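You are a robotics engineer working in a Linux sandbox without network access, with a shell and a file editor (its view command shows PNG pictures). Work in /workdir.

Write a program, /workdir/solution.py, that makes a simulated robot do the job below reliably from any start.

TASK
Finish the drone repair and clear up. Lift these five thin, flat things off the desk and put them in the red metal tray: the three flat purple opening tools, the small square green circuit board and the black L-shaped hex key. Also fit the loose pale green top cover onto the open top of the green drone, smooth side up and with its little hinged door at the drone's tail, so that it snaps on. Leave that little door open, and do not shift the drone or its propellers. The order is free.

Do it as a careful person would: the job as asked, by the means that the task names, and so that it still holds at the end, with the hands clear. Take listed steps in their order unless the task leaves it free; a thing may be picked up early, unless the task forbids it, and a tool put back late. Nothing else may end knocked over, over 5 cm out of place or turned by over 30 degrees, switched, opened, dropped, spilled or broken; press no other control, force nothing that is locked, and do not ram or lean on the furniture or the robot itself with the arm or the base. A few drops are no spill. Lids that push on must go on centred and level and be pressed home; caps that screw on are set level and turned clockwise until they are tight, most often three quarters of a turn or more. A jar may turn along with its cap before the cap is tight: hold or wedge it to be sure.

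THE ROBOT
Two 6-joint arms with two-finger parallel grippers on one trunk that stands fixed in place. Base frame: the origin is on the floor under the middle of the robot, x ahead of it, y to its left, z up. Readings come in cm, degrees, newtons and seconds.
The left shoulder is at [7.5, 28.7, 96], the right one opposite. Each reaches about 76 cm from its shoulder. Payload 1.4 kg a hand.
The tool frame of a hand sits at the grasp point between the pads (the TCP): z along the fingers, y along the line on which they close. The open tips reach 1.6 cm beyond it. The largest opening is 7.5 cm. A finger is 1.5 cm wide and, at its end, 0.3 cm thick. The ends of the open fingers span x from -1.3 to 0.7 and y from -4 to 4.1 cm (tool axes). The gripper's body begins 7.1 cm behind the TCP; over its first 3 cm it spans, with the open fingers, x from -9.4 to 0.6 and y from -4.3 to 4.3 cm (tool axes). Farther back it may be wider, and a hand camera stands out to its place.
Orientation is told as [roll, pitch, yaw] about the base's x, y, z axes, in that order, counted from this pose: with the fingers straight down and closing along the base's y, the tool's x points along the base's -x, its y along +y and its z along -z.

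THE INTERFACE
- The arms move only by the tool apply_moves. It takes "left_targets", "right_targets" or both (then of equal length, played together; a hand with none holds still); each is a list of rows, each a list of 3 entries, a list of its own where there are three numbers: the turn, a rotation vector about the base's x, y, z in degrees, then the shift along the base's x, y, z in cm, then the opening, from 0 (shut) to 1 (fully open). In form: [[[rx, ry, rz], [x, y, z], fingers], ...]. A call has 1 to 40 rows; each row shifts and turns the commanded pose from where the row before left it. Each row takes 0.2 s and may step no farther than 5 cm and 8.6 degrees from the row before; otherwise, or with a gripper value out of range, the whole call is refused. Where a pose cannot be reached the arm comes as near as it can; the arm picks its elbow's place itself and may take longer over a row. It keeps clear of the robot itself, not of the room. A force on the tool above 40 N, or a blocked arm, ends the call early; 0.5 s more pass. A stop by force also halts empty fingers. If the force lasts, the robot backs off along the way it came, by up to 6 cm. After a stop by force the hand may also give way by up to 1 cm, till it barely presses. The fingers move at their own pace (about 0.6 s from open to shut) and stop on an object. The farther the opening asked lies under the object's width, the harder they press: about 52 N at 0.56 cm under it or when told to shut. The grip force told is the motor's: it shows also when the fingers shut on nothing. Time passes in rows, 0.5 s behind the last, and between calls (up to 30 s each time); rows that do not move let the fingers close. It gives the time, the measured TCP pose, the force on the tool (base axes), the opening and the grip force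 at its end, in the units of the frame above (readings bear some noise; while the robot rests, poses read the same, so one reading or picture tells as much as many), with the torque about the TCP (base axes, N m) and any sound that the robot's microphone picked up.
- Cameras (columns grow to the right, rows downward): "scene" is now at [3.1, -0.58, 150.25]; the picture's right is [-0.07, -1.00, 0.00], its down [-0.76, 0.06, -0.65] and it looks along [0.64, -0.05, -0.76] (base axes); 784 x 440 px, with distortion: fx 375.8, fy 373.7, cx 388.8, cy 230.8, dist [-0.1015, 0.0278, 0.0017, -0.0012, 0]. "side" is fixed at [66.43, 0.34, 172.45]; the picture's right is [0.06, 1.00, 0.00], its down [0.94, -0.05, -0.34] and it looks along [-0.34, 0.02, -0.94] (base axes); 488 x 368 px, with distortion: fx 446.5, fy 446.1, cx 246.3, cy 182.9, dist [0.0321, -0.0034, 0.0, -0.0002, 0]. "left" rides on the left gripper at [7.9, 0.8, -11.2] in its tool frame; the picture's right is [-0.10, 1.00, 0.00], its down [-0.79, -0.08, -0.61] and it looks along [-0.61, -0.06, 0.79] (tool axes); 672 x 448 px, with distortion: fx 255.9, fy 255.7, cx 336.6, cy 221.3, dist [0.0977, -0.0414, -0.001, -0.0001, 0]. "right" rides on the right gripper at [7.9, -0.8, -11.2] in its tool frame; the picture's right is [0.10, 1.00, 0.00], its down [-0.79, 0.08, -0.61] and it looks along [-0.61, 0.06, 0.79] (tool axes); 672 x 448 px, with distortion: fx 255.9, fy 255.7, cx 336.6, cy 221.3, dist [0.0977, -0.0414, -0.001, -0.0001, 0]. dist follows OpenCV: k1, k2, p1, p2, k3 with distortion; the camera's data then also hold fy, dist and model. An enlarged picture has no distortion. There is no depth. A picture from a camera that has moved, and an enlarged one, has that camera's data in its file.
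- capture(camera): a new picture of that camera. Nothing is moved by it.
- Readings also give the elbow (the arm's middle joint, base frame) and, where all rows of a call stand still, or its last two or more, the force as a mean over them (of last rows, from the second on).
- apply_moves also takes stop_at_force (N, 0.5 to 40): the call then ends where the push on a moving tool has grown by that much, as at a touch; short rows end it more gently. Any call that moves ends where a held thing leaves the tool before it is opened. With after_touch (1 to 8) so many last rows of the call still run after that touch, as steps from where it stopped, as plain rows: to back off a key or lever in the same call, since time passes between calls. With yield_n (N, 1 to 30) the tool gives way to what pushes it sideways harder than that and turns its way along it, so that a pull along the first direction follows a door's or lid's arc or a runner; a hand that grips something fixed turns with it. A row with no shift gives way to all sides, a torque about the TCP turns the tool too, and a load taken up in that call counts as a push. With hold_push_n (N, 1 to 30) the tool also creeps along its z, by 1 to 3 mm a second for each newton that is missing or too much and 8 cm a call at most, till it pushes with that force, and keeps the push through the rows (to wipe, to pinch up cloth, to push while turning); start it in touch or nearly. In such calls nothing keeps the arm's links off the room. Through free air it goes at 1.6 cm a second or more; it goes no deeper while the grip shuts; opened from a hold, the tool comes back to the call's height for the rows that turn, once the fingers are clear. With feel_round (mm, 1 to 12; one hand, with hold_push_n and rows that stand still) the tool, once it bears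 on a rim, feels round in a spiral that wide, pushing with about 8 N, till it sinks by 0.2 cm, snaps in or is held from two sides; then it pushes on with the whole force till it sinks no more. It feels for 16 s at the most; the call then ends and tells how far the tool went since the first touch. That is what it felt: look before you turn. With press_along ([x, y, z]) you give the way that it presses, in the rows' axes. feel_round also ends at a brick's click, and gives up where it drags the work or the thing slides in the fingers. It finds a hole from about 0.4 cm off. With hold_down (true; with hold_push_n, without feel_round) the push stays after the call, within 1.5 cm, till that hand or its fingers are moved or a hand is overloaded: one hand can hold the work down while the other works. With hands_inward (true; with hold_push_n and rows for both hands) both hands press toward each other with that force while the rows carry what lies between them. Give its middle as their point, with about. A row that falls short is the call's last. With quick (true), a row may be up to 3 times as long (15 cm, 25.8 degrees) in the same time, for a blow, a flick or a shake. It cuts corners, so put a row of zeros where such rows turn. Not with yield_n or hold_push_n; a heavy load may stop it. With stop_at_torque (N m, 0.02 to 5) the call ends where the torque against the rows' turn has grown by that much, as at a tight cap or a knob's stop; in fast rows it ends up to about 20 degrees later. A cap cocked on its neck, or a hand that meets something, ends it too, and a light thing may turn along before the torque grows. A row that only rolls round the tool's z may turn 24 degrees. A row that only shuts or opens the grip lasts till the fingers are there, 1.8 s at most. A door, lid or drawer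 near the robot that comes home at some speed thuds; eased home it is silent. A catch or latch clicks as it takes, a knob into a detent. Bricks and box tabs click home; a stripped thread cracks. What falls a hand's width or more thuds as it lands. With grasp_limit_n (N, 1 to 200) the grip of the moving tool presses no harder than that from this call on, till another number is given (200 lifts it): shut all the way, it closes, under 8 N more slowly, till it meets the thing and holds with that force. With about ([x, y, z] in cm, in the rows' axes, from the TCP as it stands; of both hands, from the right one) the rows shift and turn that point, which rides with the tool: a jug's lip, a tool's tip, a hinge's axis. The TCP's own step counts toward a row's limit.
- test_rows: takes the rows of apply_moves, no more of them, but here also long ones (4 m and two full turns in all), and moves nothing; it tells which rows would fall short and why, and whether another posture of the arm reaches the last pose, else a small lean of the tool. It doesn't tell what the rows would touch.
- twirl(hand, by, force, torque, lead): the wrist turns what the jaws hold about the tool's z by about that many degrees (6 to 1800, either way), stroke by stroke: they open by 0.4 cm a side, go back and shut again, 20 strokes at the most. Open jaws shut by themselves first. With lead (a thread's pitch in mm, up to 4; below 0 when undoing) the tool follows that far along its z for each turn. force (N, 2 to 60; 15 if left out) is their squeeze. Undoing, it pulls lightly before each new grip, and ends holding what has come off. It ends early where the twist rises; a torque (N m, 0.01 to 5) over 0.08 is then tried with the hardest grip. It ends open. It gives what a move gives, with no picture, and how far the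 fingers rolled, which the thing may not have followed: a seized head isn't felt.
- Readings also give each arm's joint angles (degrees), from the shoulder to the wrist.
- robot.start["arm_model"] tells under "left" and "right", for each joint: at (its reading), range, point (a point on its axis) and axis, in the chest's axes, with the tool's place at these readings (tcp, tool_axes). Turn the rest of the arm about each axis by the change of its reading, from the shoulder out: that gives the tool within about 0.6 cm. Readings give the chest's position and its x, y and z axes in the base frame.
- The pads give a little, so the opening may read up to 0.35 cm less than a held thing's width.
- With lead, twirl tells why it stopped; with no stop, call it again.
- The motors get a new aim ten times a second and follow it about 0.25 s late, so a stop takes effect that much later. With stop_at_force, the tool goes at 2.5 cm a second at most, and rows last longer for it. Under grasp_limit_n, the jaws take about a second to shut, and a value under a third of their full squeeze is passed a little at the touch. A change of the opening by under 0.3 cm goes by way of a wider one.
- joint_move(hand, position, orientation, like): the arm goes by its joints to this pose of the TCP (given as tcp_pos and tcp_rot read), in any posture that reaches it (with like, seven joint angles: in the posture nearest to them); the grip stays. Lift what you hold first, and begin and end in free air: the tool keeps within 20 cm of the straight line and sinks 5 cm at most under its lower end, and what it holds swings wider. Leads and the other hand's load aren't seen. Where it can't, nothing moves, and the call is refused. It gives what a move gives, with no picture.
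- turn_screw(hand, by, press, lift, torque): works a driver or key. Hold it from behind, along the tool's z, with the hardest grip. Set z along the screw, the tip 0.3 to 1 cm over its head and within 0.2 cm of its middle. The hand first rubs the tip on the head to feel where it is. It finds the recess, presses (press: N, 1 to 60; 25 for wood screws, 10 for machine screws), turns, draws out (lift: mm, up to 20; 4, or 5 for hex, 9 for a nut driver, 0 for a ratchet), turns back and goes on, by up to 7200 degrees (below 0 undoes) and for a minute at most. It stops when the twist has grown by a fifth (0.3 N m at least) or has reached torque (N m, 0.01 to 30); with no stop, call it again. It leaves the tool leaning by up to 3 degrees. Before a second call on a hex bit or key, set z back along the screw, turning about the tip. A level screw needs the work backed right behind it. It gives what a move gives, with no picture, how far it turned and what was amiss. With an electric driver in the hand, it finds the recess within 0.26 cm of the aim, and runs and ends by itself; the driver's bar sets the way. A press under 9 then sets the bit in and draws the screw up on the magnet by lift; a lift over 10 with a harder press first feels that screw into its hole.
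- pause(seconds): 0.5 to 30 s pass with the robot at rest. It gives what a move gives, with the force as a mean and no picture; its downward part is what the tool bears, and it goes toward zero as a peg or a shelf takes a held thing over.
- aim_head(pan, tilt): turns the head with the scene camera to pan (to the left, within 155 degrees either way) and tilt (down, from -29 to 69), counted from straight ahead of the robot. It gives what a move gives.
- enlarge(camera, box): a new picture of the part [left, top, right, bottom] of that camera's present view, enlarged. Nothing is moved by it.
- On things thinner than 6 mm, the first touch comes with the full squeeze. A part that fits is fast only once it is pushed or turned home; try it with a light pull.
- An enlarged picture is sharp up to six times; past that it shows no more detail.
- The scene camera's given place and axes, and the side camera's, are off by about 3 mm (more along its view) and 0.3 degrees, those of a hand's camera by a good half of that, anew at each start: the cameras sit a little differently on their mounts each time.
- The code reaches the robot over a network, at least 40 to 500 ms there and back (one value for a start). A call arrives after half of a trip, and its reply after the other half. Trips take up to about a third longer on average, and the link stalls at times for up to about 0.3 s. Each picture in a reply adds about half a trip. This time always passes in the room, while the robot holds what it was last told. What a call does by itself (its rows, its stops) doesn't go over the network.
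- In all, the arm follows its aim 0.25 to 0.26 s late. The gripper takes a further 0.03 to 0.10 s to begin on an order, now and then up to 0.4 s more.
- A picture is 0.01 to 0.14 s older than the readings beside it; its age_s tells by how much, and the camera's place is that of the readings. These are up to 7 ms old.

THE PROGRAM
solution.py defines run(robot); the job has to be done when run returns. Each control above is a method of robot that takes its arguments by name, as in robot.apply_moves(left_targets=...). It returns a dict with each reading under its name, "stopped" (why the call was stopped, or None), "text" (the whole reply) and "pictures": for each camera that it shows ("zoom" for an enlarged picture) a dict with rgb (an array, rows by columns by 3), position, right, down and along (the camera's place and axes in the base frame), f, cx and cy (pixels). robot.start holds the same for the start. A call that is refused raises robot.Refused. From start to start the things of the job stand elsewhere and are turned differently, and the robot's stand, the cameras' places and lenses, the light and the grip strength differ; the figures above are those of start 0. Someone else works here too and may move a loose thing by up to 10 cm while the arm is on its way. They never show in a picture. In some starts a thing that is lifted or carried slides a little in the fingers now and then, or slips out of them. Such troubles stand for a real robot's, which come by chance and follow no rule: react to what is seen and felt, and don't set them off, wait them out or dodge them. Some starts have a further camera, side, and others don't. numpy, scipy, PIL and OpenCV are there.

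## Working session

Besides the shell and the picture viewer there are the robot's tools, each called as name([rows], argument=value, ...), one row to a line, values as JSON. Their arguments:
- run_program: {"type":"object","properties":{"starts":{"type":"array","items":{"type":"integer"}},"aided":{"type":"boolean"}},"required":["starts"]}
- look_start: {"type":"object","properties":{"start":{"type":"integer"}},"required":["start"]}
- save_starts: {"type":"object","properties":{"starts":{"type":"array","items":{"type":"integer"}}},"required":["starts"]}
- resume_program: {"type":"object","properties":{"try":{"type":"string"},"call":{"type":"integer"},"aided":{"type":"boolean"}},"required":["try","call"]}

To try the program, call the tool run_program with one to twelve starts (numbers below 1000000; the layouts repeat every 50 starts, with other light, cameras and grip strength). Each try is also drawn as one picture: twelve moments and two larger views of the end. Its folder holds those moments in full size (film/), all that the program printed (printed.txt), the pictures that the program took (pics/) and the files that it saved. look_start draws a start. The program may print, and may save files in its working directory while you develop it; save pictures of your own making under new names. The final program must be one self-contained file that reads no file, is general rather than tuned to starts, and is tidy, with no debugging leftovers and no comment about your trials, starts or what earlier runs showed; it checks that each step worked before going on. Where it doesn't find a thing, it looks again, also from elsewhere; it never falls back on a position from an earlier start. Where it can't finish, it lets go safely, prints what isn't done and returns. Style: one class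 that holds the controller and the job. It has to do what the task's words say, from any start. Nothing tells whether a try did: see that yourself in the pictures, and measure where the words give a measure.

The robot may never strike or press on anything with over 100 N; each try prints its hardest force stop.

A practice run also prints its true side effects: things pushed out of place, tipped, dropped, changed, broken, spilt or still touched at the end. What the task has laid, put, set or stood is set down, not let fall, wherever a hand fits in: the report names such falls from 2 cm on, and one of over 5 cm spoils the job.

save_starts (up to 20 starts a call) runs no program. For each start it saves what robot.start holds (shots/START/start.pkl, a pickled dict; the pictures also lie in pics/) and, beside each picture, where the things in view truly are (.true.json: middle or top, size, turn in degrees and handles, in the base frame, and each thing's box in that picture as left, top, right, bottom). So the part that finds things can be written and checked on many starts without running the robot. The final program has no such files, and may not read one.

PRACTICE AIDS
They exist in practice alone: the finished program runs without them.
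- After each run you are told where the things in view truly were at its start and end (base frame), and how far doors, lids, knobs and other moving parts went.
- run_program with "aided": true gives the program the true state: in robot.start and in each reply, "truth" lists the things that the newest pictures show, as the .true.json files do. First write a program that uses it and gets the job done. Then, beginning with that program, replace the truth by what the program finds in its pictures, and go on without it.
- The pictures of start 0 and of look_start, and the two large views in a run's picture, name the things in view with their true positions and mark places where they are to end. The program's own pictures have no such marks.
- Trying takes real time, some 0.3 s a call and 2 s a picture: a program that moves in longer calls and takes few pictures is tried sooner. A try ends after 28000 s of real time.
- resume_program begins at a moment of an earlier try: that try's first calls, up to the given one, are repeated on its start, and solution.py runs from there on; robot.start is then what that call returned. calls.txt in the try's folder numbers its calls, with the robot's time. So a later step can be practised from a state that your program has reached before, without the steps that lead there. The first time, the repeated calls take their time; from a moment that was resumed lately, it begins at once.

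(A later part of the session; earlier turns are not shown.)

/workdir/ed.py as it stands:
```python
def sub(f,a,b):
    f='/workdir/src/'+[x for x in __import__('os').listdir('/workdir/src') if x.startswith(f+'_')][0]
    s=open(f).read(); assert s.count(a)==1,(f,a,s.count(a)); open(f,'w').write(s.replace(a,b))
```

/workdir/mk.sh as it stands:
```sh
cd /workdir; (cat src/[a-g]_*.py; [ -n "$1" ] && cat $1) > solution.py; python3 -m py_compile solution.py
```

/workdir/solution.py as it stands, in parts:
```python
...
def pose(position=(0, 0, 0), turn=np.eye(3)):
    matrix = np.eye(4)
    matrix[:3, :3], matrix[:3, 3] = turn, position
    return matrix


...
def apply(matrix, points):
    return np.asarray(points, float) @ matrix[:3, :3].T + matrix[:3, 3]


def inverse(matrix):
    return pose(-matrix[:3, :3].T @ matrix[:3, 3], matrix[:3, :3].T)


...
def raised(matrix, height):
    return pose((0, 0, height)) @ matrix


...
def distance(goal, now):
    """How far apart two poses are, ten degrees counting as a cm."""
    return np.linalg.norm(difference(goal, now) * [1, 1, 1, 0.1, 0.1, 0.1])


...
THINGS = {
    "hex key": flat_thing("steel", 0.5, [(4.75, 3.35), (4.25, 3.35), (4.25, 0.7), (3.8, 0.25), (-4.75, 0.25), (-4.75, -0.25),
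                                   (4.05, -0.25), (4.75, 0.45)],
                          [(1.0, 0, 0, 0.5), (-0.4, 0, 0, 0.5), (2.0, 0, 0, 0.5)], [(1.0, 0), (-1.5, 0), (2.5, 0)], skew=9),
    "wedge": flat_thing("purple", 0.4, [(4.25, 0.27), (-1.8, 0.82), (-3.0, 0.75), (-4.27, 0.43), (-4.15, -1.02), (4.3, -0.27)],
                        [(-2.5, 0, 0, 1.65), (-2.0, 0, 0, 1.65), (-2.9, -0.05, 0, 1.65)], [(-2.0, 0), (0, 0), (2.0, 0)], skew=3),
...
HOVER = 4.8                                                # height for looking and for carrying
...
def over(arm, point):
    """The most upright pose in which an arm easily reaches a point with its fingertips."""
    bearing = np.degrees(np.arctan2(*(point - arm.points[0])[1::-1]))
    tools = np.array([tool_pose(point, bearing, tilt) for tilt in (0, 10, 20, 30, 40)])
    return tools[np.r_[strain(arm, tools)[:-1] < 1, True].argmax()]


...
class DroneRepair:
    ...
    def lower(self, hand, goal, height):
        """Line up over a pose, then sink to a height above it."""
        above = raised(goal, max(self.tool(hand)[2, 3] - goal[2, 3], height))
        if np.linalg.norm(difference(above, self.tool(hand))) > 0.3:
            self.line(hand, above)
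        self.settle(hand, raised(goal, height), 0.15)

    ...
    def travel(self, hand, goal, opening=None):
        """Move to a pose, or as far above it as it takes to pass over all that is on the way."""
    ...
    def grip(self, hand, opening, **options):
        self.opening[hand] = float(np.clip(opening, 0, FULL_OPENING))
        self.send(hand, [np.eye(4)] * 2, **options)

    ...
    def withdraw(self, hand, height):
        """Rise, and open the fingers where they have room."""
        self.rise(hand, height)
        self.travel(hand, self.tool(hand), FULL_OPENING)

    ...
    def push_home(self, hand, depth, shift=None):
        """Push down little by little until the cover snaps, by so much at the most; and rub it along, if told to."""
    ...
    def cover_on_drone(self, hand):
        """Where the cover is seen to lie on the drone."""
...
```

```bash
cd /workdir && python3 - <<'E'
from ed import sub
sub('g','''        for _ in range(3):
            place = self.cover_on_drone(hand)
            shift = (apply(seat, middle) - apply(place, middle)) * (1, 1, 0)
            if self.snapped or np.linalg.norm(shift) > 1.5:
                break
            self.grip(hand, 1.5)
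            self.lower(hand, over(self.arms[hand], apply(seat, middle) - shift), 0.5)
            self.push_home(hand, 0.8)
            self.push_home(hand, 1.6, shift)
            self.withdraw(hand, HOVER - 1)
        self.seated = self.snapped and distance(seat, self.cover_on_drone(hand)) < 1.2
        return self.seated
''','''        place = self.cover_on_drone(hand)
        while not self.snapped and self.presses_left and distance(seat, place) < 1.6:
            self.presses_left -= 1
            shift = (apply(seat, middle) - apply(place, middle)) * (1, 1, 0)
            self.grip(hand, 1.5)
            self.lower(hand, over(self.arms[hand], apply(seat, middle) - shift), 0.5)
            self.push_home(hand, 0.8)
            self.push_home(hand, 1.6, shift)
            self.withdraw(hand, HOVER - 1)
            place = self.cover_on_drone(hand)
        self.seated = self.snapped and distance(seat, place) < 1.2
        return self.seated
''')
sub('g','''        self.failures = dict.fromkeys(THINGS, 0)
''','''        self.presses_left = 0                                  # before the cover is taken off and laid on anew
        self.failures = dict.fromkeys(THINGS, 0)
''')
sub('g','''        self.travel(hand, raised(seat @ inverse(self.held.hold), 3))
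''','''        self.presses_left = 2
        self.travel(hand, raised(seat @ inverse(self.held.hold), 3))
''')
sub('g','SEAT = pose((0.86, -0.03, 3.33)','SEAT = pose((0.86, -0.06, 3.33)')
E
sh mk.sh xdbg.py; python3 -c "exec(open('solution.py').read())"
```

```text
(no output)
```

run_program(starts=[38,57,62,67,74,51])

```text
start 38: the program ran to its end; ended at 662 s after 318 calls; force stops 0; side effects: none; picture: runs/039_start38/film.png
truly, at the start (base frame, cm): hex key middle [37.9, -16.9, 75.2], turned 12.0 degrees; red battery tray top [44.9, -0.4, 75.2], turned -1.0 degrees; wide opening wedge middle [51.8, -5.5, 75.2], turned 175.0 degrees; pry tool middle [34.1, -3.1, 75.2], turned 80.0 degrees; steel case opener middle [46.4, -19.4, 75.2], turned -176.0 degrees; spare motor board middle [49.1, -25.6, 75.1], turned -88.0 degrees; camera drone middle [36.7, 16.2, 77.0], turned -172.0 degrees; front right first propeller blade middle [29.9, 8.1, 80.1], turned to -0.0 degrees (shut 0.0, open 360.0); front right motor middle [28.9, 10.5, 79.5], turned to 0.0 degrees (shut 0.0, open 360.0); front right second propeller blade middle [25.9, 9.5, 80.1], turned to -0.0 degrees (shut 0.0, open 360.0); front right drone arm middle [30.2, 11.2, 78.1], turned to 0.0 degrees (shut 0.0, open 100.0); drone camera middle [38.1, 9.9, 77.1], turned to 0.0 degrees (shut 0.0, open -85.0); front left second propeller blade middle [43.4, 14.5, 80.2], turned to 0.0 degrees (shut 0.0, open 360.0); front left first propeller blade middle [44.3, 14.5, 80.0], turned to 0.0 degrees (shut 0.0, open 360.0); rear right first propeller blade middle [26.8, 20.3, 78.0], turned to 0.0 degrees (shut 0.0, open 360.0); front left motor middle [46.3, 13.5, 79.5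], turned to -0.0 degrees (shut 0.0, open 360.0)
truly, at the end (base frame, cm): hex key middle [47.0, 0.0, 75.4], turned -82.0 degrees; red battery tray top [44.9, -0.4, 75.2], turned -1.0 degrees; wide opening wedge middle [45.3, -2.3, 76.1], turned -58.0 degrees; pry tool middle [44.0, -0.8, 75.4], turned 9.0 degrees; steel case opener middle [45.5, -0.6, 75.9], turned 128.0 degrees; spare motor board middle [43.9, 1.4, 75.9], turned -90.0 degrees; camera drone middle [36.8, 16.4, 77.0], turned -173.0 degrees; rear right second propeller blade middle [23.2, 22.9, 78.0], turned to 0.7 degrees (shut 0.0, open 360.0); rear right first propeller blade middle [26.8, 20.5, 78.0], turned to -0.5 degrees (shut 0.0, open 360.0); rear right drone arm middle [28.8, 22.3, 76.5], turned to 0.0 degrees (shut 0.0, open 100.0); battery door middle [36.1, 22.6, 79.5], turned to 0.1 degrees (shut 75.0, open 0.0); chipped propeller blade middle [41.5, 27.1, 78.1], turned to 0.5 degrees (shut 0.0, open 360.0); rear left first propeller blade middle [42.0, 25.2, 78.0], turned to 0.0 degrees (shut 0.0, open 360.0); screw of the chipped propeller blade middle [44.1, 26.4, 78.2], turned -176.0 degrees; rear left motor middle [44.4, 26.4, 77.4], turned to -0.0 degrees (shut 0.0, open 360.0); screw of the rear left first propeller blade middle [44.8, 25.8, 78.1], turned -176.0 degrees
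truly, parts that move: front right first propeller blade turns from 0 (shut) to 360 (open) degrees: -0 at the start, -0 to 0.2 on the way, 0.2 at the end; front right motor turns from 0 (shut) to 360 (open) degrees: 0 at the start, 0 to 0 on the way, -0 at the end; front right second propeller blade turns from 0 (shut) to 360 (open) degrees: -0 at the start, -0 to -0 on the way, -0 at the end; front right drone arm turns from 0 (shut) to 100 (open) degrees: 0 at the start, 0 to 0.1 on the way, 0.1 at the end; drone camera turns from 0 (shut) to -85 (open) degrees: 0 at the start, 0 to 0 on the way, 0 at the end; front left second propeller blade turns from 0 (shut) to 360 (open) degrees: 0 at the start, 0 to 0.2 on the way, 0.2 at the end; front left first propeller blade turns from 0 (shut) to 360 (open) degrees: 0 at the start, 0 to 0.2 on the way, 0.1 at the end; rear right first propeller blade turns from 0 (shut) to 360 (open) degrees: 0 at the start, -0.5 to 0 on the way, -0.5 at the end
Setback: the right arm stopped in row 6 (right hand): the held thing left the tool; the commanded pose is now the measured one
Setback: the left arm stopped in row 6 (left hand): the held thing left the tool; the commanded pose is now the measured one
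Done: the five things are in the tray and the cover is on the drone.
snapped True t 661.9 cpu 248

start 57: the program ran to its end; ended at 1045 s after 543 calls; force stops 0; side effects: none; picture: runs/039_start57/film.png
truly, at the start (base frame, cm): hex key middle [39.0, -21.7, 75.2], turned 88.0 degrees; red battery tray top [50.4, -3.1, 75.2], turned 102.0 degrees; wide opening wedge middle [54.5, -14.4, 75.2], turned -56.0 degrees; pry tool middle [54.1, -25.5, 75.2], turned -10.0 degrees; steel case opener middle [46.3, -17.0, 75.2], turned -173.0 degrees; spare motor board middle [48.5, -39.0, 75.1], turned 131.0 degrees; camera drone middle [42.8, 13.1, 77.0], turned 107.0 degrees; front right first propeller blade middle [33.6, 18.5, 80.1], turned to -0.0 degrees (shut 0.0, open 360.0); front left second propeller blade middle [42.1, 6.2, 80.2], turned to 0.0 degrees (shut 0.0, open 360.0); drone camera middle [36.8, 10.7, 77.1], turned to 0.0 degrees (shut 0.0, open -85.0); front left motor middle [41.7, 3.2, 79.5], turned to -0.0 degrees (shut 0.0, open 360.0); front left first propeller blade middle [42.3, 5.3, 80.0], turned to 0.0 degrees (shut 0.0, open 360.0); front left drone arm middle [41.7, 4.6, 78.1], turned to 0.0 degrees (shut 0.0, open 100.0); front right motor middle [35.8, 19.9, 79.5], turned to 0.0 degrees (shut 0.0, open 360.0); front right drone arm middle [36.8, 18.7, 78.1], turned to 0.0 degrees (shut 0.0, open 100.0); front right second propeller blade middle [34.3, 22.6, 80.1], turned to -0.0 degrees (shut 0.0, open 360.0)
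truly, at the end (base frame, cm): hex key middle [49.9, -2.2, 75.4], turned -30.0 degrees; red battery tray top [50.4, -3.1, 75.2], turned 102.0 degrees; wide opening wedge middle [48.9, -3.1, 75.9], turned 135.0 degrees; pry tool middle [51.1, -4.0, 75.9], turned 139.0 degrees; steel case opener middle [46.4, -5.4, 75.7], turned -4.0 degrees; spare motor board middle [51.4, -4.4, 76.2], turned 142.0 degrees; camera drone middle [42.5, 13.0, 77.0], turned 109.0 degrees; front right second propeller blade middle [33.8, 22.3, 80.1], turned to -1.9 degrees (shut 0.0, open 360.0); screw of the front right second propeller blade middle [34.6, 19.8, 80.2], turned 106.0 degrees; screw of the front right first propeller blade middle [35.4, 19.3, 80.2], turned 106.0 degrees; front right first propeller blade middle [33.1, 18.2, 80.1], turned to -0.6 degrees (shut 0.0, open 360.0); front right motor middle [35.3, 19.6, 79.5], turned to -0.0 degrees (shut 0.0, open 360.0); rear right second propeller blade middle [46.1, 27.6, 78.0], turned to -0.6 degrees (shut 0.0, open 360.0); front right drone arm middle [36.3, 18.5, 78.1], turned to 0.0 degrees (shut 0.0, open 100.0); rear right first propeller blade middle [44.5, 23.6, 78.0], turned to -0.2 degrees (shut 0.0, open 360.0); screw of the rear right second propeller blade middle [46.5, 25.0, 78.1], turned 106.0 degrees
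truly, parts that move: front right first propeller blade turns from 0 (shut) to 360 (open) degrees: -0 at the start, -0.8 to 0.1 on the way, -0.6 at the end; front left second propeller blade turns from 0 (shut) to 360 (open) degrees: 0 at the start, -2.5 to 0.2 on the way, -2.5 at the end; drone camera turns from 0 (shut) to -85 (open) degrees: 0 at the start, 0 to 0.3 on the way, 0.3 at the end; front left motor turns from 0 (shut) to 360 (open) degrees: -0 at the start, -0.1 to 0.2 on the way, -0.1 at the end; front left first propeller blade turns from 0 (shut) to 360 (open) degrees: 0 at the start, -0.9 to 0.5 on the way, -0.9 at the end; front left drone arm turns from 0 (shut) to 100 (open) degrees: 0 at the start, 0 to 0.1 on the way, 0 at the end; front right motor turns from 0 (shut) to 360 (open) degrees: 0 at the start, 0 to 0.1 on the way, -0 at the end; front right drone arm turns from 0 (shut) to 100 (open) degrees: 0 at the start, 0 to 0.2 on the way, 0 at the end
Setback: the right arm stopped in row 7 (right hand): the held thing left the tool; the commanded pose is now the measured one
Setback: the right arm stopped in row 4 (right hand): the held thing left the tool; the commanded pose is now the measured one
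Setback: the cover has not snapped on
Setback: the cover has slipped
Setback: the cover has not snapped on
Done: the five things are in the tray and the cover is on the drone.
snapped True t 1041.0 cpu 270

start 62: the program ran to its end; ended at 769 s after 322 calls; force stops 0; side effects: none; picture: runs/039_start62/film.png
truly, at the start (base frame, cm): hex key middle [42.1, -15.6, 75.2], turned -9.0 degrees; red battery tray top [47.2, 2.9, 75.2], turned -159.0 degrees; wide opening wedge middle [43.7, -6.0, 75.2], turned 90.0 degrees; pry tool middle [57.4, -14.1, 75.2], turned 171.0 degrees; steel case opener middle [53.9, -18.1, 75.2], turned 13.0 degrees; spare motor board middle [53.9, -32.4, 75.1], turned 160.0 degrees; camera drone middle [40.1, 19.2, 77.0], turned -97.0 degrees; rear right first propeller blade middle [33.7, 10.6, 78.0], turned to 0.0 degrees (shut 0.0, open 360.0); rear right motor middle [31.0, 11.0, 77.4], turned to 0.0 degrees (shut 0.0, open 360.0); rear right second propeller blade middle [30.5, 7.7, 78.0], turned to -0.0 degrees (shut 0.0, open 360.0); rear right drone arm middle [32.5, 13.0, 76.5], turned to 0.0 degrees (shut 0.0, open 100.0); front right motor middle [43.7, 10.2, 79.5], turned to 0.0 degrees (shut 0.0, open 360.0); front right second propeller blade middle [43.9, 7.1, 80.1], turned to -0.0 degrees (shut 0.0, open 360.0); front right drone arm middle [43.3, 11.7, 78.1], turned to 0.0 degrees (shut 0.0, open 100.0); front right first propeller blade middle [46.2, 10.5, 80.1], turned to -0.0 degrees (shut 0.0, open 360.0); chipped propeller blade middle [30.9, 26.4, 78.1], turned to -0.0 degrees (shut 0.0, open 360.0)
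truly, at the end (base frame, cm): hex key middle [45.2, 3.0, 75.4], turned 63.0 degrees; red battery tray top [47.2, 2.9, 75.2], turned -159.0 degrees; wide opening wedge middle [49.8, 5.0, 75.9], turned -173.0 degrees; pry tool middle [48.7, 1.9, 75.7], turned -159.0 degrees; steel case opener middle [44.9, 0.4, 75.8], turned 36.0 degrees; spare motor board middle [49.7, 2.2, 75.8], turned -81.0 degrees; camera drone middle [40.1, 19.3, 77.0], turned -97.0 degrees; battery door middle [35.3, 33.4, 75.5], turned to -0.0 degrees (shut 75.0, open 0.0); chipped propeller blade middle [30.9, 26.5, 78.1], turned to -0.0 degrees (shut 0.0, open 360.0); rear left first propeller blade middle [32.9, 26.5, 78.0], turned to -0.1 degrees (shut 0.0, open 360.0); rear left drone arm middle [33.5, 27.1, 76.5], turned to 0.0 degrees (shut 0.0, open 100.0); drone top cover middle [41.0, 29.9, 77.7], turned -122.0 degrees; front left drone arm middle [44.6, 26.5, 78.1], turned to -0.0 degrees (shut 0.0, open 100.0); front left first propeller blade middle [45.6, 25.6, 80.0], turned to 30.0 degrees (shut 0.0, open 360.0); front left second propeller blade middle [46.4, 24.6, 80.2], turned to 43.1 degrees (shut 0.0, open 360.0); rear right drone arm middle [32.4, 13.0, 76.5], turned to 0.0 degrees (shut 0.0, open 100.0)
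truly, parts that move: rear right first propeller blade turns from 0 (shut) to 360 (open) degrees: 0 at the start, 0 to 0 on the way, 0 at the end; rear right motor turns from 0 (shut) to 360 (open) degrees: 0 at the start, 0 to 0 on the way, 0 at the end; rear right second propeller blade turns from 0 (shut) to 360 (open) degrees: -0 at the start, -0 to -0 on the way, -0 at the end; rear right drone arm turns from 0 (shut) to 100 (open) degrees: 0 at the start, 0 to 0 on the way, 0 at the end; front right motor turns from 0 (shut) to 360 (open) degrees: 0 at the start, -0.1 to 0 on the way, -0.1 at the end; front right second propeller blade turns from 0 (shut) to 360 (open) degrees: -0 at the start, -0.2 to -0 on the way, -0.2 at the end; front right drone arm turns from 0 (shut) to 100 (open) degrees: 0 at the start, 0 to 0 on the way, 0 at the end; front right first propeller blade turns from 0 (shut) to 360 (open) degrees: -0 at the start, -0.4 to -0 on the way, -0.4 at the end
Setback: the left arm stopped in row 17 (left hand): the held thing left the tool; the commanded pose is now the measured one
Setback: the cover is not seen on the drone
Setback: the cover is not seen on the drone
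Setback: the cover is not seen on the drone
Setback: the cover is not seen on the drone
Setback: the cover is not seen on the drone
Not done: the cover is not on the drone.
snapped False t 769.0 cpu 230

start 67: the program ran to its end; ended at 823 s after 396 calls; force stops 0; side effects: none; picture: runs/039_start67/film.png
truly, at the start (base frame, cm): hex key middle [39.0, -23.0, 75.2], turned 90.0 degrees; red battery tray top [52.2, -6.9, 75.2], turned 8.0 degrees; wide opening wedge middle [43.7, -16.0, 75.2], turned 90.0 degrees; pry tool middle [55.4, -16.9, 75.2], turned -94.0 degrees; steel case opener middle [41.0, -34.3, 75.2], turned 173.0 degrees; spare motor board middle [49.5, -32.7, 75.1], turned -149.0 degrees; camera drone middle [39.2, 9.5, 77.0], turned -176.0 degrees; front right second propeller blade middle [28.0, 3.4, 80.1], turned to -0.0 degrees (shut 0.0, open 360.0); front right first propeller blade middle [31.8, 1.8, 80.1], turned to -0.0 degrees (shut 0.0, open 360.0); front right motor middle [31.0, 4.2, 79.5], turned to 0.0 degrees (shut 0.0, open 360.0); front right drone arm middle [32.4, 4.9, 78.1], turned to 0.0 degrees (shut 0.0, open 100.0); rear right first propeller blade middle [29.5, 14.1, 78.0], turned to 0.0 degrees (shut 0.0, open 360.0); rear right second propeller blade middle [26.0, 16.7, 78.0], turned to -0.0 degrees (shut 0.0, open 360.0); rear right motor middle [29.3, 16.8, 77.4], turned to 0.0 degrees (shut 0.0, open 360.0); rear right drone arm middle [31.5, 15.8, 76.5], turned to 0.0 degrees (shut 0.0, open 100.0); drone camera middle [40.2, 3.1, 77.1], turned to 0.0 degrees (shut 0.0, open -85.0)
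truly, at the end (base frame, cm): hex key middle [50.7, -7.7, 75.4], turned -81.0 degrees; red battery tray top [52.5, -6.8, 75.2], turned 8.0 degrees; wide opening wedge middle [52.3, -8.1, 75.4], turned 50.0 degrees; pry tool middle [52.7, -6.8, 75.7], turned -35.0 degrees; steel case opener middle [50.3, -5.4, 75.7], turned -173.0 degrees; spare motor board middle [54.5, -7.9, 75.8], turned -78.0 degrees; camera drone middle [39.2, 9.7, 77.0], turned -176.0 degrees; rear right second propeller blade middle [26.0, 16.9, 78.0], turned to 0.8 degrees (shut 0.0, open 360.0); rear right first propeller blade middle [29.5, 14.4, 78.0], turned to 0.0 degrees (shut 0.0, open 360.0); rear right drone arm middle [31.5, 16.0, 76.5], turned to 0.0 degrees (shut 0.0, open 100.0); battery door middle [38.8, 15.9, 79.5], turned to 0.1 degrees (shut 75.0, open 0.0); chipped propeller blade middle [44.5, 20.1, 78.1], turned to 0.4 degrees (shut 0.0, open 360.0); rear left first propeller blade middle [44.9, 18.2, 78.0], turned to 0.4 degrees (shut 0.0, open 360.0); screw of the chipped propeller blade middle [47.0, 19.3, 78.2], turned -179.0 degrees
truly, parts that move: front right second propeller blade turns from 0 (shut) to 360 (open) degrees: -0 at the start, -0 to 1.1 on the way, 1.1 at the end; front right first propeller blade turns from 0 (shut) to 360 (open) degrees: -0 at the start, -0 to -0 on the way, -0 at the end; front right motor turns from 0 (shut) to 360 (open) degrees: 0 at the start, 0 to 0 on the way, 0 at the end; front right drone arm turns from 0 (shut) to 100 (open) degrees: 0 at the start, 0 to 0.1 on the way, 0 at the end; rear right first propeller blade turns from 0 (shut) to 360 (open) degrees: 0 at the start, 0 to 0 on the way, 0 at the end; rear right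 second propeller blade turns from 0 (shut) to 360 (open) degrees: -0 at the start, -0 to 0.8 on the way, 0.8 at the end; rear right motor turns from 0 (shut) to 360 (open) degrees: 0 at the start, 0 to 0 on the way, 0 at the end; rear right drone arm turns from 0 (shut) to 100 (open) degrees: 0 at the start, 0 to 0 on the way, 0 at the end
Setback: the right arm stopped in row 21 (right hand): the held thing left the tool; the commanded pose is now the measured one
Setback: the hex key has slipped
Setback: the right arm stopped in row 6 (right hand): the held thing left the tool; the commanded pose is now the measured one
Setback: the right arm stopped in row 6 (right hand): the held thing left the tool; the commanded pose is now the measured one
Setback: the left arm stopped in row 5 (left hand): the held thing left the tool; the commanded pose is now the measured one
Done: the five things are in the tray and the cover is on the drone.
snapped True t 823.2 cpu 332

start 74: the program ran to its end; ended at 487 s after 261 calls; force stops 0; side effects: none; picture: runs/039_start74/film.png
truly, at the start (base frame, cm): hex key middle [39.0, -23.0, 75.2], turned 90.0 degrees; red battery tray top [53.8, -5.9, 75.2], turned -2.0 degrees; wide opening wedge middle [52.8, -20.3, 75.2], turned 149.0 degrees; pry tool middle [50.8, -29.8, 75.2], turned 80.0 degrees; steel case opener middle [46.6, -22.5, 75.2], turned -42.0 degrees; spare motor board middle [49.7, -37.8, 75.1], turned -139.0 degrees; camera drone middle [48.4, 8.1, 77.0], turned -72.0 degrees; chipped propeller blade middle [36.9, 10.6, 78.1], turned to -0.1 degrees (shut 0.0, open 360.0); rear left first propeller blade middle [38.7, 11.4, 78.0], turned to 0.0 degrees (shut 0.0, open 360.0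); rear left motor middle [37.1, 13.6, 77.4], turned to 0.0 degrees (shut 0.0, open 360.0); rear left drone arm middle [39.0, 12.2, 76.5], turned to 0.0 degrees (shut 0.0, open 100.0); rear right motor middle [43.7, -3.3, 77.4], turned to 2.8 degrees (shut 0.0, open 360.0); rear right drone arm middle [44.1, -0.9, 76.5], turned to 0.0 degrees (shut 0.0, open 100.0); rear right first propeller blade middle [46.2, -2.4, 78.0], turned to -1.3 degrees (shut 0.0, open 360.0); rear right second propeller blade middle [44.7, -6.5, 78.0], turned to -0.6 degrees (shut 0.0, open 360.0); front left second propeller blade middle [48.8, 14.9, 80.2], turned to 0.0 degrees (shut 0.0, open 360.0)
truly, at the end (base frame, cm): hex key middle [53.9, -6.1, 75.4], turned -93.0 degrees; red battery tray top [53.8, -5.9, 75.2], turned -2.0 degrees; wide opening wedge middle [54.3, -7.3, 75.7], turned 125.0 degrees; pry tool middle [53.6, -4.5, 75.7], turned 143.0 degrees; steel case opener middle [55.0, -8.6, 75.8], turned -53.0 degrees; spare motor board middle [53.4, -4.3, 76.1], turned -51.0 degrees; camera drone middle [48.3, 8.0, 77.0], turned -72.0 degrees; rear left motor middle [37.0, 13.6, 77.4], turned to 0.0 degrees (shut 0.0, open 360.0); screw of the front left first propeller blade middle [49.2, 18.4, 80.1], turned -75.0 degrees; chipped propeller blade middle [36.9, 10.5, 78.1], turned to -0.1 degrees (shut 0.0, open 360.0); rear left first propeller blade middle [38.7, 11.4, 78.0], turned to 0.0 degrees (shut 0.0, open 360.0); front left motor middle [49.2, 17.9, 79.5], turned to -0.0 degrees (shut 0.0, open 360.0); rear left drone arm middle [38.9, 12.2, 76.5], turned to 0.0 degrees (shut 0.0, open 100.0); screw of the front left second propeller blade middle [49.7, 17.6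, 80.3], turned -75.0 degrees; front left first propeller blade middle [48.6, 15.8, 80.0], turned to 0.0 degrees (shut 0.0, open 360.0)
truly, parts that move: chipped propeller blade turns from 0 (shut) to 360 (open) degrees: -0.1 at the start, -0.1 to -0.1 on the way, -0.1 at the end; rear left first propeller blade turns from 0 (shut) to 360 (open) degrees: 0 at the start, 0 to 0 on the way, 0 at the end; rear left motor turns from 0 (shut) to 360 (open) degrees: 0 at the start, 0 to 0 on the way, 0 at the end; rear left drone arm turns from 0 (shut) to 100 (open) degrees: 0 at the start, 0 to 0 on the way, 0 at the end; rear right motor turns from 0 (shut) to 360 (open) degrees: 2.8 at the start, 2.8 to 2.8 on the way, 2.8 at the end; rear right drone arm turns from 0 (shut) to 100 (open) degrees: 0 at the start, 0 to 0 on the way, 0 at the end; rear right first propeller blade turns from 0 (shut) to 360 (open) degrees: -1.3 at the start, -1.3 to -1.3 on the way, -1.3 at the end; rear right second propeller blade turns from 0 (shut) to 360 (open) degrees: -0.6 at the start, -0.6 to -0.6 on the way, -0.6 at the end
Setback: the fingers missed the case opener
Done: the five things are in the tray and the cover is on the drone.
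snapped True t 487.4 cpu 181

start 51: the program ran to its end; ended at 468 s after 255 calls; force stops 0; side effects: none; picture: runs/039_start51/film.png
truly, at the start (base frame, cm): hex key middle [32.8, -14.0, 75.2], turned -81.0 degrees; red battery tray top [41.5, 2.1, 75.2], turned 90.0 degrees; wide opening wedge middle [38.7, -6.0, 75.2], turned 90.0 degrees; pry tool middle [50.7, -6.4, 75.2], turned 92.0 degrees; steel case opener middle [50.8, -18.3, 75.2], turned 100.0 degrees; spare motor board middle [43.9, -26.3, 75.1], turned -38.0 degrees; camera drone middle [44.0, 14.2, 77.1], turned 75.0 degrees; front left second propeller blade middle [39.8, 8.8, 80.4], turned to 1.0 degrees (shut 0.0, open 360.0); front left first propeller blade middle [39.5, 7.9, 80.2], turned to 0.6 degrees (shut 0.0, open 360.0); front left motor middle [37.8, 6.4, 79.7], turned to -0.1 degrees (shut 0.0, open 360.0); front left drone arm middle [38.6, 7.6, 78.3], turned to 0.0 degrees (shut 0.0, open 100.0); drone camera middle [37.7, 15.3, 77.2], turned to 0.0 degrees (shut 0.0, open -85.0); front right first propeller blade middle [39.2, 23.7, 80.1], turned to -1.0 degrees (shut 0.0, open 360.0); front right motor middle [41.8, 23.6, 79.5], turned to 0.1 degrees (shut 0.0, open 360.0); front right drone arm middle [41.9, 22.1, 78.1], turned to 0.1 degrees (shut 0.0, open 100.0); front right second propeller blade middle [41.9, 26.8, 80.0], turned to 1.1 degrees (shut 0.0, open 360.0)
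truly, at the end (base frame, cm): hex key middle [42.0, 2.0, 75.4], turned 0.0 degrees; red battery tray top [41.5, 2.1, 75.2], turned 90.0 degrees; wide opening wedge middle [40.6, 2.3, 75.3], turned 83.0 degrees; pry tool middle [42.9, 4.3, 75.6], turned 78.0 degrees; steel case opener middle [42.2, 2.1, 75.8], turned 77.0 degrees; spare motor board middle [43.2, 0.9, 76.1], turned -8.0 degrees; camera drone middle [44.0, 14.2, 77.1], turned 75.0 degrees; front right second propeller blade middle [41.9, 26.8, 80.0], turned to 1.5 degrees (shut 0.0, open 360.0); front right first propeller blade middle [39.2, 23.7, 80.1], turned to -0.2 degrees (shut 0.0, open 360.0); screw of the front right second propeller blade middle [41.3, 24.3, 80.2], turned 72.0 degrees; screw of the front right first propeller blade middle [41.7, 23.4, 80.2], turned 72.0 degrees; front right motor middle [41.8, 23.7, 79.5], turned to 0.8 degrees (shut 0.0, open 360.0); front right drone arm middle [41.9, 22.2, 78.1], turned to 0.1 degrees (shut 0.0, open 100.0); drone camera middle [37.6, 15.3, 77.2], turned to 0.0 degrees (shut 0.0, open -85.0); drone top cover middle [43.1, 14.1, 79.0], turned 75.0 degrees; rear right first propeller blade middle [51.6, 21.8, 77.9], turned to -0.1 degrees (shut 0.0, open 360.0)
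truly, parts that move: front left second propeller blade turns from 0 (shut) to 360 (open) degrees: 1 at the start, 0.9 to 1 on the way, 0.9 at the end; front left first propeller blade turns from 0 (shut) to 360 (open) degrees: 0.6 at the start, 0.6 to 0.6 on the way, 0.6 at the end; front left motor turns from 0 (shut) to 360 (open) degrees: -0.1 at the start, -0.1 to -0 on the way, -0 at the end; front left drone arm turns from 0 (shut) to 100 (open) degrees: 0 at the start, 0 to 0.1 on the way, 0.1 at the end; drone camera turns from 0 (shut) to -85 (open) degrees: 0 at the start, 0 to 0 on the way, 0 at the end; front right first propeller blade turns from 0 (shut) to 360 (open) degrees: -1 at the start, -1 to -0.2 on the way, -0.2 at the end; front right motor turns from 0 (shut) to 360 (open) degrees: 0.1 at the start, 0.1 to 0.8 on the way, 0.8 at the end; front right drone arm turns from 0 (shut) to 100 (open) degrees: 0.1 at the start, 0.1 to 0.2 on the way, 0.1 at the end
Setback: the right arm stopped in row 6 (right hand): the held thing left the tool; the commanded pose is now the measured one
Done: the five things are in the tray and the cover is on the drone.
snapped True t 465.6 cpu 163
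```

```bash
cd /workdir; for s in 38 62 67; do echo == $s; grep -E "cover|EVENT|seated|drone" runs/039_start$s/log.txt | grep -v "^ *[0-9]* L00" | sed 's/; the commanded.*one//; s/stopped in //' | sed -n '/plan cover/,$p' | cut -c1-135 | head -24; done
```

```text
== 38
 320 L34 plan cover left 42.16 36.19 75.00 h93 t-0 s0 op7.2 cost 1.0/3.2 -> 36.87 16.29 78.26 h100 t-3 s1
 328 L35 spot cover 0.90 [41.79 34.94 75.05 | -0.6 0.4 -87.5]
 336 L36 spot cover 0.86 [41.80 34.96 74.97 | -0.3 -0.2 -87.7]
 343 L36 touch cover [41.88 35.97 76.61 | 179.8 -0.1 -87.9]
 345 L36 shut cover 5.47 [41.85 35.95 76.61 | 179.7 -0.2 -88.1]
 345 L37 hold cover 0.85 [-0.06 0.16 0.05 | -0.9 -0.5 0.7]
 349 L37 EVENT None row 6 (left hand): the held thing left the tool 41.94 35.76 79.98 h92 t-0 s-0
 386 L39 stock cover 0.88 [40.53 33.99 75.00 | -0.0 -0.0 -90.4]
 398 L40 drone 0.92 [36.56 15.89 75.01 | -0.4 -0.0 -79.5]
 398 L40 plan cover left SLIDE 40.95 35.84 75.00 h-90 t-0 s0 by [0. 4. 0.]
 408 L41 spot cover 0.91 [40.50 34.00 75.04 | 0.1 -0.4 -90.7]
 415 L42 spot cover 0.88 [40.49 34.01 75.00 | -0.1 0.0 -90.9]
 430 L43 spot cover 0.87 [40.73 37.04 74.98 | -0.2 -0.5 -89.8]
 438 L44 drone 0.90 [36.58 15.90 74.99 | -0.0 -0.0 -79.5]
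 438 L44 plan cover left 41.12 38.24 75.00 h90 t-0 s0 op7.2 cost 2.0/4.2 -> 36.86 16.29 78.29 h100 t-2 s1
 445 L45 spot cover 0.85 [40.74 37.00 75.04 | -0.3 0.3 -89.6]
 454 L46 spot cover 0.86 [40.74 37.03 75.01 | -0.4 0.3 -89.7]
 461 L46 touch cover [40.95 38.18 76.61 | -180.0 -0.2 -89.6]
 462 L46 shut cover 5.44 [40.80 38.11 76.60 | 179.7 -0.6 -89.9]
 462 L47 hold cover 0.87 [0.04 0.13 0.06 | -1.7 -1.5 0.6]
 466 L48 hold cover 0.86 [0.03 -0.02 0.04 | -0.5 -0.1 0.2]
 472 L49 hold cover 0.82 [0.09 0.03 -0.01 | -0.1 -0.3 -0.1]
 478 L50 hold cover 0.76 [-0.10 -0.01 -0.04 | 0.0 -0.1 0.1]
 488 L50 EVENT snap None 36.76 16.22 78.45 h99 t0 s-1
== 62
 433 L41 plan cover left SLIDE 47.31 36.23 75.00 h-87 t-0 s0 by [1.04 3.86 0.  ]
 443 L42 spot cover 0.88 [46.94 34.31 74.81 | -0.2 0.4 -88.1]
 454 L43 spot cover 0.86 [46.93 34.31 74.84 | -0.3 0.3 -88.0]
 472 L44 spot cover 0.87 [47.75 37.63 74.87 | -0.0 -0.1 -88.4]
 481 L45 drone 0.90 [40.17 18.55 74.79 | -0.4 0.1 -4.4]
 481 L45 plan cover left 48.10 39.09 75.22 h-88 t30 s-0 op7.2 cost 2.4/4.6 -> 39.60 18.97 78.41 h-4 t32 s-2
 488 L46 spot cover 0.94 [47.74 37.61 74.87 | -0.5 -0.0 -88.3]
 499 L47 spot cover 0.99 [47.73 37.59 74.90 | -0.5 -0.2 -88.4]
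 508 L47 touch cover [48.39 39.98 76.72 | 178.9 29.8 91.3]
 510 L47 shut cover 5.29 [48.12 39.93 76.67 | 179.9 29.8 91.8]
 510 L48 hold cover 0.94 [-0.03 -0.02 -0.14 | -1.0 -1.2 -0.0]
 514 L49 hold cover 0.92 [0.02 0.02 -0.00 | 0.2 -0.0 -0.1]
 522 L49 EVENT None row 17 (left hand): the held thing left the tool 41.98 24.44 84.59 h-32 t19 s5
 554 L50 stock cover 0.75 [39.88 28.45 78.33 | 0.0 -0.0 -18.2]
 563 L51 seated 0.31 False [0.00 -0.00 -0.66 | -1.0 2.1 0.4]
 563 L51 SETBACK the cover is not seen on the drone
 599 L52 stock cover 0.76 [39.89 28.45 78.33 | 0.0 -0.0 -18.2]
 608 L53 seated 0.27 False [0.60 -0.19 -0.68 | 1.0 1.3 -3.9]
 608 L53 SETBACK the cover is not seen on the drone
 643 L54 stock cover 0.75 [39.89 28.45 78.33 | 0.0 -0.0 -18.2]
 652 L55 seated 0.23 False [0.02 -0.05 -0.85 | 1.5 0.2 1.8]
 652 L55 SETBACK the cover is not seen on the drone
 685 L56 stock cover 0.75 [39.89 28.45 78.33 | 0.0 -0.0 -18.1]
 693 L57 seated 0.28 False [0.64 -0.36 -1.66 | 3.3 -0.4 -1.1]
== 67
 549 L49 plan cover left SLIDE 47.26 26.35 75.00 h93 t-0 s0 by [3.77 4.67 0.  ]
 561 L50 spot cover 0.76 [46.86 25.20 74.85 | -0.3 -0.2 -87.7]
 569 L51 spot cover 0.72 [46.86 25.24 74.86 | 0.2 -0.9 -88.0]
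 584 L52 spot cover 0.92 [50.49 28.98 74.85 | 0.0 0.0 -91.1]
 593 L53 drone 0.90 [39.04 9.46 74.92 | -0.9 0.3 -82.8]
 593 L53 plan cover left 50.91 30.43 75.22 h-91 t30 s0 op7.2 cost 2.4/4.6 -> 39.38 10.10 78.55 h-82 t32 s-3
 600 L54 spot cover 0.94 [50.46 28.86 74.89 | -0.5 -0.1 -91.0]
 608 L55 spot cover 0.95 [50.45 28.84 74.91 | -0.6 -0.3 -91.1]
 615 L55 touch cover [50.80 31.14 76.61 | -179.7 30.5 89.2]
 617 L55 shut cover 5.28 [50.98 31.10 76.59 | 179.8 30.7 89.1]
 617 L56 hold cover 0.85 [-0.03 -0.04 -0.03 | -0.4 0.4 -0.4]
 620 L56 EVENT None row 5 (left hand): the held thing left the tool 51.16 30.25 78.90 h-91 t31 s1
 627 L56 stock cover 0.88 [50.75 28.94 75.00 | 0.0 -0.1 -88.9]
 651 L57 drone 0.86 [39.09 9.45 74.86 | -0.4 0.1 -82.8]
 651 L57 plan cover left 51.12 30.40 75.22 h-89 t30 s-0 op7.2 cost 3.4/5.6 -> 39.38 10.09 78.35 h-82 t32 s-2
 658 L58 spot cover 0.93 [50.65 28.83 74.89 | -0.5 -0.3 -89.3]
 665 L59 spot cover 0.97 [50.65 28.83 74.90 | -0.5 -0.3 -89.5]
 672 L59 touch cover [51.09 31.11 76.67 | 179.8 30.0 90.9]
 674 L59 shut cover 5.28 [51.12 31.11 76.68 | 179.9 30.1 91.0]
 674 L60 hold cover 0.86 [0.00 -0.06 -0.11 | -0.4 -0.2 -0.7]
 677 L61 hold cover 0.85 [-0.06 0.02 0.01 | 0.2 0.1 -0.1]
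 683 L62 hold cover 0.83 [0.06 0.01 0.00 | 0.1 -0.1 0.1]
 688 L63 hold cover 0.89 [-0.00 0.02 -0.00 | -0.1 -0.0 -0.0]
 705 L64 seated 0.75 False [-0.12 0.05 0.04 | -0.1 2.3 0.1]
```

```bash
cd /workdir && sed -n '/plan cover/,$p' runs/039_start57/log.txt | grep -v -E " down |stock" | sed 's/; the commanded.*one//; s/stopped in //' | cut -c1-120
```

```text
 442 L39 plan cover left SLIDE 47.30 32.38 75.00 h92 t-0 s0 by [3.54 8.27 0.  ]
 453 L40 spot cover 0.91 [46.96 31.13 75.14 | 0.0 0.4 -87.9]
 462 L41 spot cover 0.74 [46.96 31.10 75.07 | -0.8 0.5 -87.6]
 478 L42 spot cover 0.87 [49.95 38.23 75.08 | -0.0 0.0 -89.9]
 487 L43 drone 0.89 [42.45 13.83 75.19 | -0.5 -0.5 -160.1]
 487 L43 plan cover left 50.35 39.75 75.14 h90 t10 s0 op7.2 cost 1.1/3.3 -> 43.23 13.72 78.50 h19 t7 s2
 495 L44 spot cover 0.98 [49.95 38.21 75.12 | 0.1 0.4 -89.9]
 503 L45 spot cover 0.87 [49.94 38.21 75.07 | -0.6 0.5 -89.8]
 511 L45 touch cover [50.14 39.30 76.86 | 179.6 9.8 -89.9]
 513 L45 shut cover 5.38 [50.27 39.33 76.83 | 179.9 9.8 -90.1]
 513 L46 hold cover 0.88 [0.11 0.04 -0.03 | -1.1 0.7 0.2]
 517 L47 hold cover 0.85 [0.02 0.01 0.01 | -0.2 -0.1 0.2]
 524 L48 hold cover 0.78 [-0.01 0.02 -0.04 | 0.5 0.2 -0.1]
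 524 L48 arms 0.87
 532 L49 hold cover 0.84 [0.06 0.01 -0.06 | -1.3 -0.8 0.3]
 532 L49 arms 0.99
 560 L50 seated 0.66 False [-0.18 0.04 -0.22 | -0.2 -1.5 0.0]
 591 L51 seated 0.68 False [-0.12 0.02 -0.13 | 0.4 -1.3 -0.2]
 614 L51 EVENT snap None 42.47 13.43 79.75 h-24 t2 s0
 616 L51 EVENT pop None 42.57 13.49 83.66 h-24 t2 s0
 618 L52 seated 0.70 False [-0.06 0.04 -0.18 | 0.8 -0.9 0.5]
 618 L52 SETBACK the cover has not snapped on
 642 L53 seated 0.67 False [-0.06 0.05 -0.24 | 0.8 -0.5 0.7]
 642 L53 plan cover left 42.78 13.47 78.33 h20 t-0 s0
 648 L54 spot cover 0.78 [41.72 13.54 78.20 | -0.7 -4.3 -160.1]
 648 L54 plan cover left 43.28 13.68 78.26 h20 t10 s-0
 652 L55 spot cover 0.73 [41.73 13.54 78.15 | -0.9 -4.5 -160.2]
 659 L56 spot cover 0.71 [41.63 13.49 78.13 | -2.5 -3.4 -159.8]
 663 L56 touch cover [42.94 13.51 79.82 | 179.9 10.1 -159.8]
 665 L56 EVENT snap None 43.14 13.59 78.17 h20 t10 s0
 665 L56 shut cover 5.41 [42.88 13.48 79.75 | 179.7 10.1 -159.9]
 665 L57 hold cover 0.86 [0.05 0.06 0.01 | -1.3 0.0 0.7]
 669 L57 EVENT pop None 43.41 13.42 79.56 h20 t11 s0
 669 L58 SETBACK the cover has slipped
 716 L60 drone 0.92 [42.00 13.76 75.20 | -0.7 -0.4 -159.3]
 716 L60 plan cover left 50.79 39.31 75.00 h88 t-0 s0 op7.2 cost 2.0/4.2 -> 42.47 13.53 78.46 h21 t-3 s2
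 723 L61 spot cover 0.89 [50.35 38.10 75.09 | -0.1 0.5 -92.4]
 730 L62 spot cover 0.87 [50.34 38.09 75.06 | -0.2 0.6 -92.4]
 739 L62 touch cover [50.82 39.21 76.75 | 179.8 -0.5 -92.3]
 740 L62 shut cover 5.44 [50.81 39.21 76.74 | 179.9 -0.4 -92.5]
 740 L63 hold cover 0.86 [-0.02 0.09 0.09 | -1.1 0.6 1.2]
 744 L64 hold cover 0.86 [-0.01 0.03 -0.03 | -0.6 -0.3 0.0]
 751 L65 hold cover 0.73 [0.03 -0.04 0.03 | -0.2 -0.0 0.1]
 751 L65 arms 0.88
 759 L66 hold cover 0.80 [0.01 -0.02 -0.09 | 0.4 -1.2 -0.1]
 759 L66 arms 0.98
 791 L67 seated 0.70 False [-0.22 -0.01 0.09 | -0.5 2.4 -0.2]
 821 L68 seated 0.69 False [-0.21 -0.01 -0.19 | 0.8 -1.8 0.3]
 852 L69 seated 0.65 False [-0.20 0.00 -0.16 | 0.6 -2.2 0.4]
 852 L69 SETBACK the cover has not snapped on
 875 L70 seated 0.64 False [-0.20 0.01 -0.26 | -0.3 -1.1 0.5]
 875 L70 plan cover left 42.41 13.44 78.33 h21 t-0 s0
 880 L71 spot cover 0.71 [41.39 13.52 78.22 | -1.3 -5.7 -159.4]
 880 L71 plan cover left 42.95 13.68 78.28 h21 t10 s-0
 884 L72 spot cover 0.75 [41.37 13.51 78.15 | -1.2 -5.2 -159.5]
 893 L73 spot cover 0.71 [41.29 13.47 78.15 | -2.4 -4.3 -159.3]
 901 L73 touch cover [42.63 13.56 80.01 | 179.8 10.0 -159.4]
 903 L73 shut cover 5.42 [42.71 13.60 79.90 | 179.9 10.0 -159.4]
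 903 L74 hold cover 0.88 [-0.09 0.05 -0.04 | -2.2 -1.3 -0.5]
 906 L75 hold cover 0.81 [-0.01 -0.02 0.10 | -0.3 1.0 0.0]
 906 L75 lifted 0.10 0.98
 910 L76 hold cover 0.80 [0.02 0.00 0.02 | -0.1 0.4 0.2]
 937 L78 drone 0.91 [42.09 13.77 75.19 | -0.5 -0.3 -158.3]
 937 L78 plan cover left 50.79 39.27 75.06 h88 t-0 s0 op7.2 cost 3.0/5.2 -> 42.56 13.55 78.44 h22 t-3 s1
 945 L79 spot cover 0.94 [50.73 38.17 75.12 | 0.0 1.3 -92.0]
 954 L80 spot cover 0.85 [50.73 38.16 75.06 | -0.5 0.6 -91.9]
 962 L80 touch cover [51.37 39.25 76.74 | -179.6 0.1 -91.9]
 964 L80 shut cover 5.45 [51.08 39.23 76.70 | -180.0 -0.1 -92.0]
 964 L81 hold cover 0.86 [0.05 0.07 -0.01 | -0.6 -0.2 0.4]
 967 L82 hold cover 0.86 [-0.01 0.00 0.02 | -0.5 -0.0 0.1]
 974 L83 hold cover 0.78 [0.00 0.04 -0.01 | 0.8 0.3 -0.1]
 974 L83 arms 0.86
 982 L84 hold cover 0.81 [0.02 -0.06 -0.15 | -0.6 -2.1 0.2]
 982 L84 arms 0.99
1007 L85 seated 0.80 False [0.06 -0.20 0.04 | 1.5 2.0 0.6]
1030 L85 EVENT snap None 41.66 13.57 79.86 h-25 t0 s-0
1034 L86 seated 0.75 True [0.05 -0.11 0.07 | 1.0 0.2 -0.9]
```

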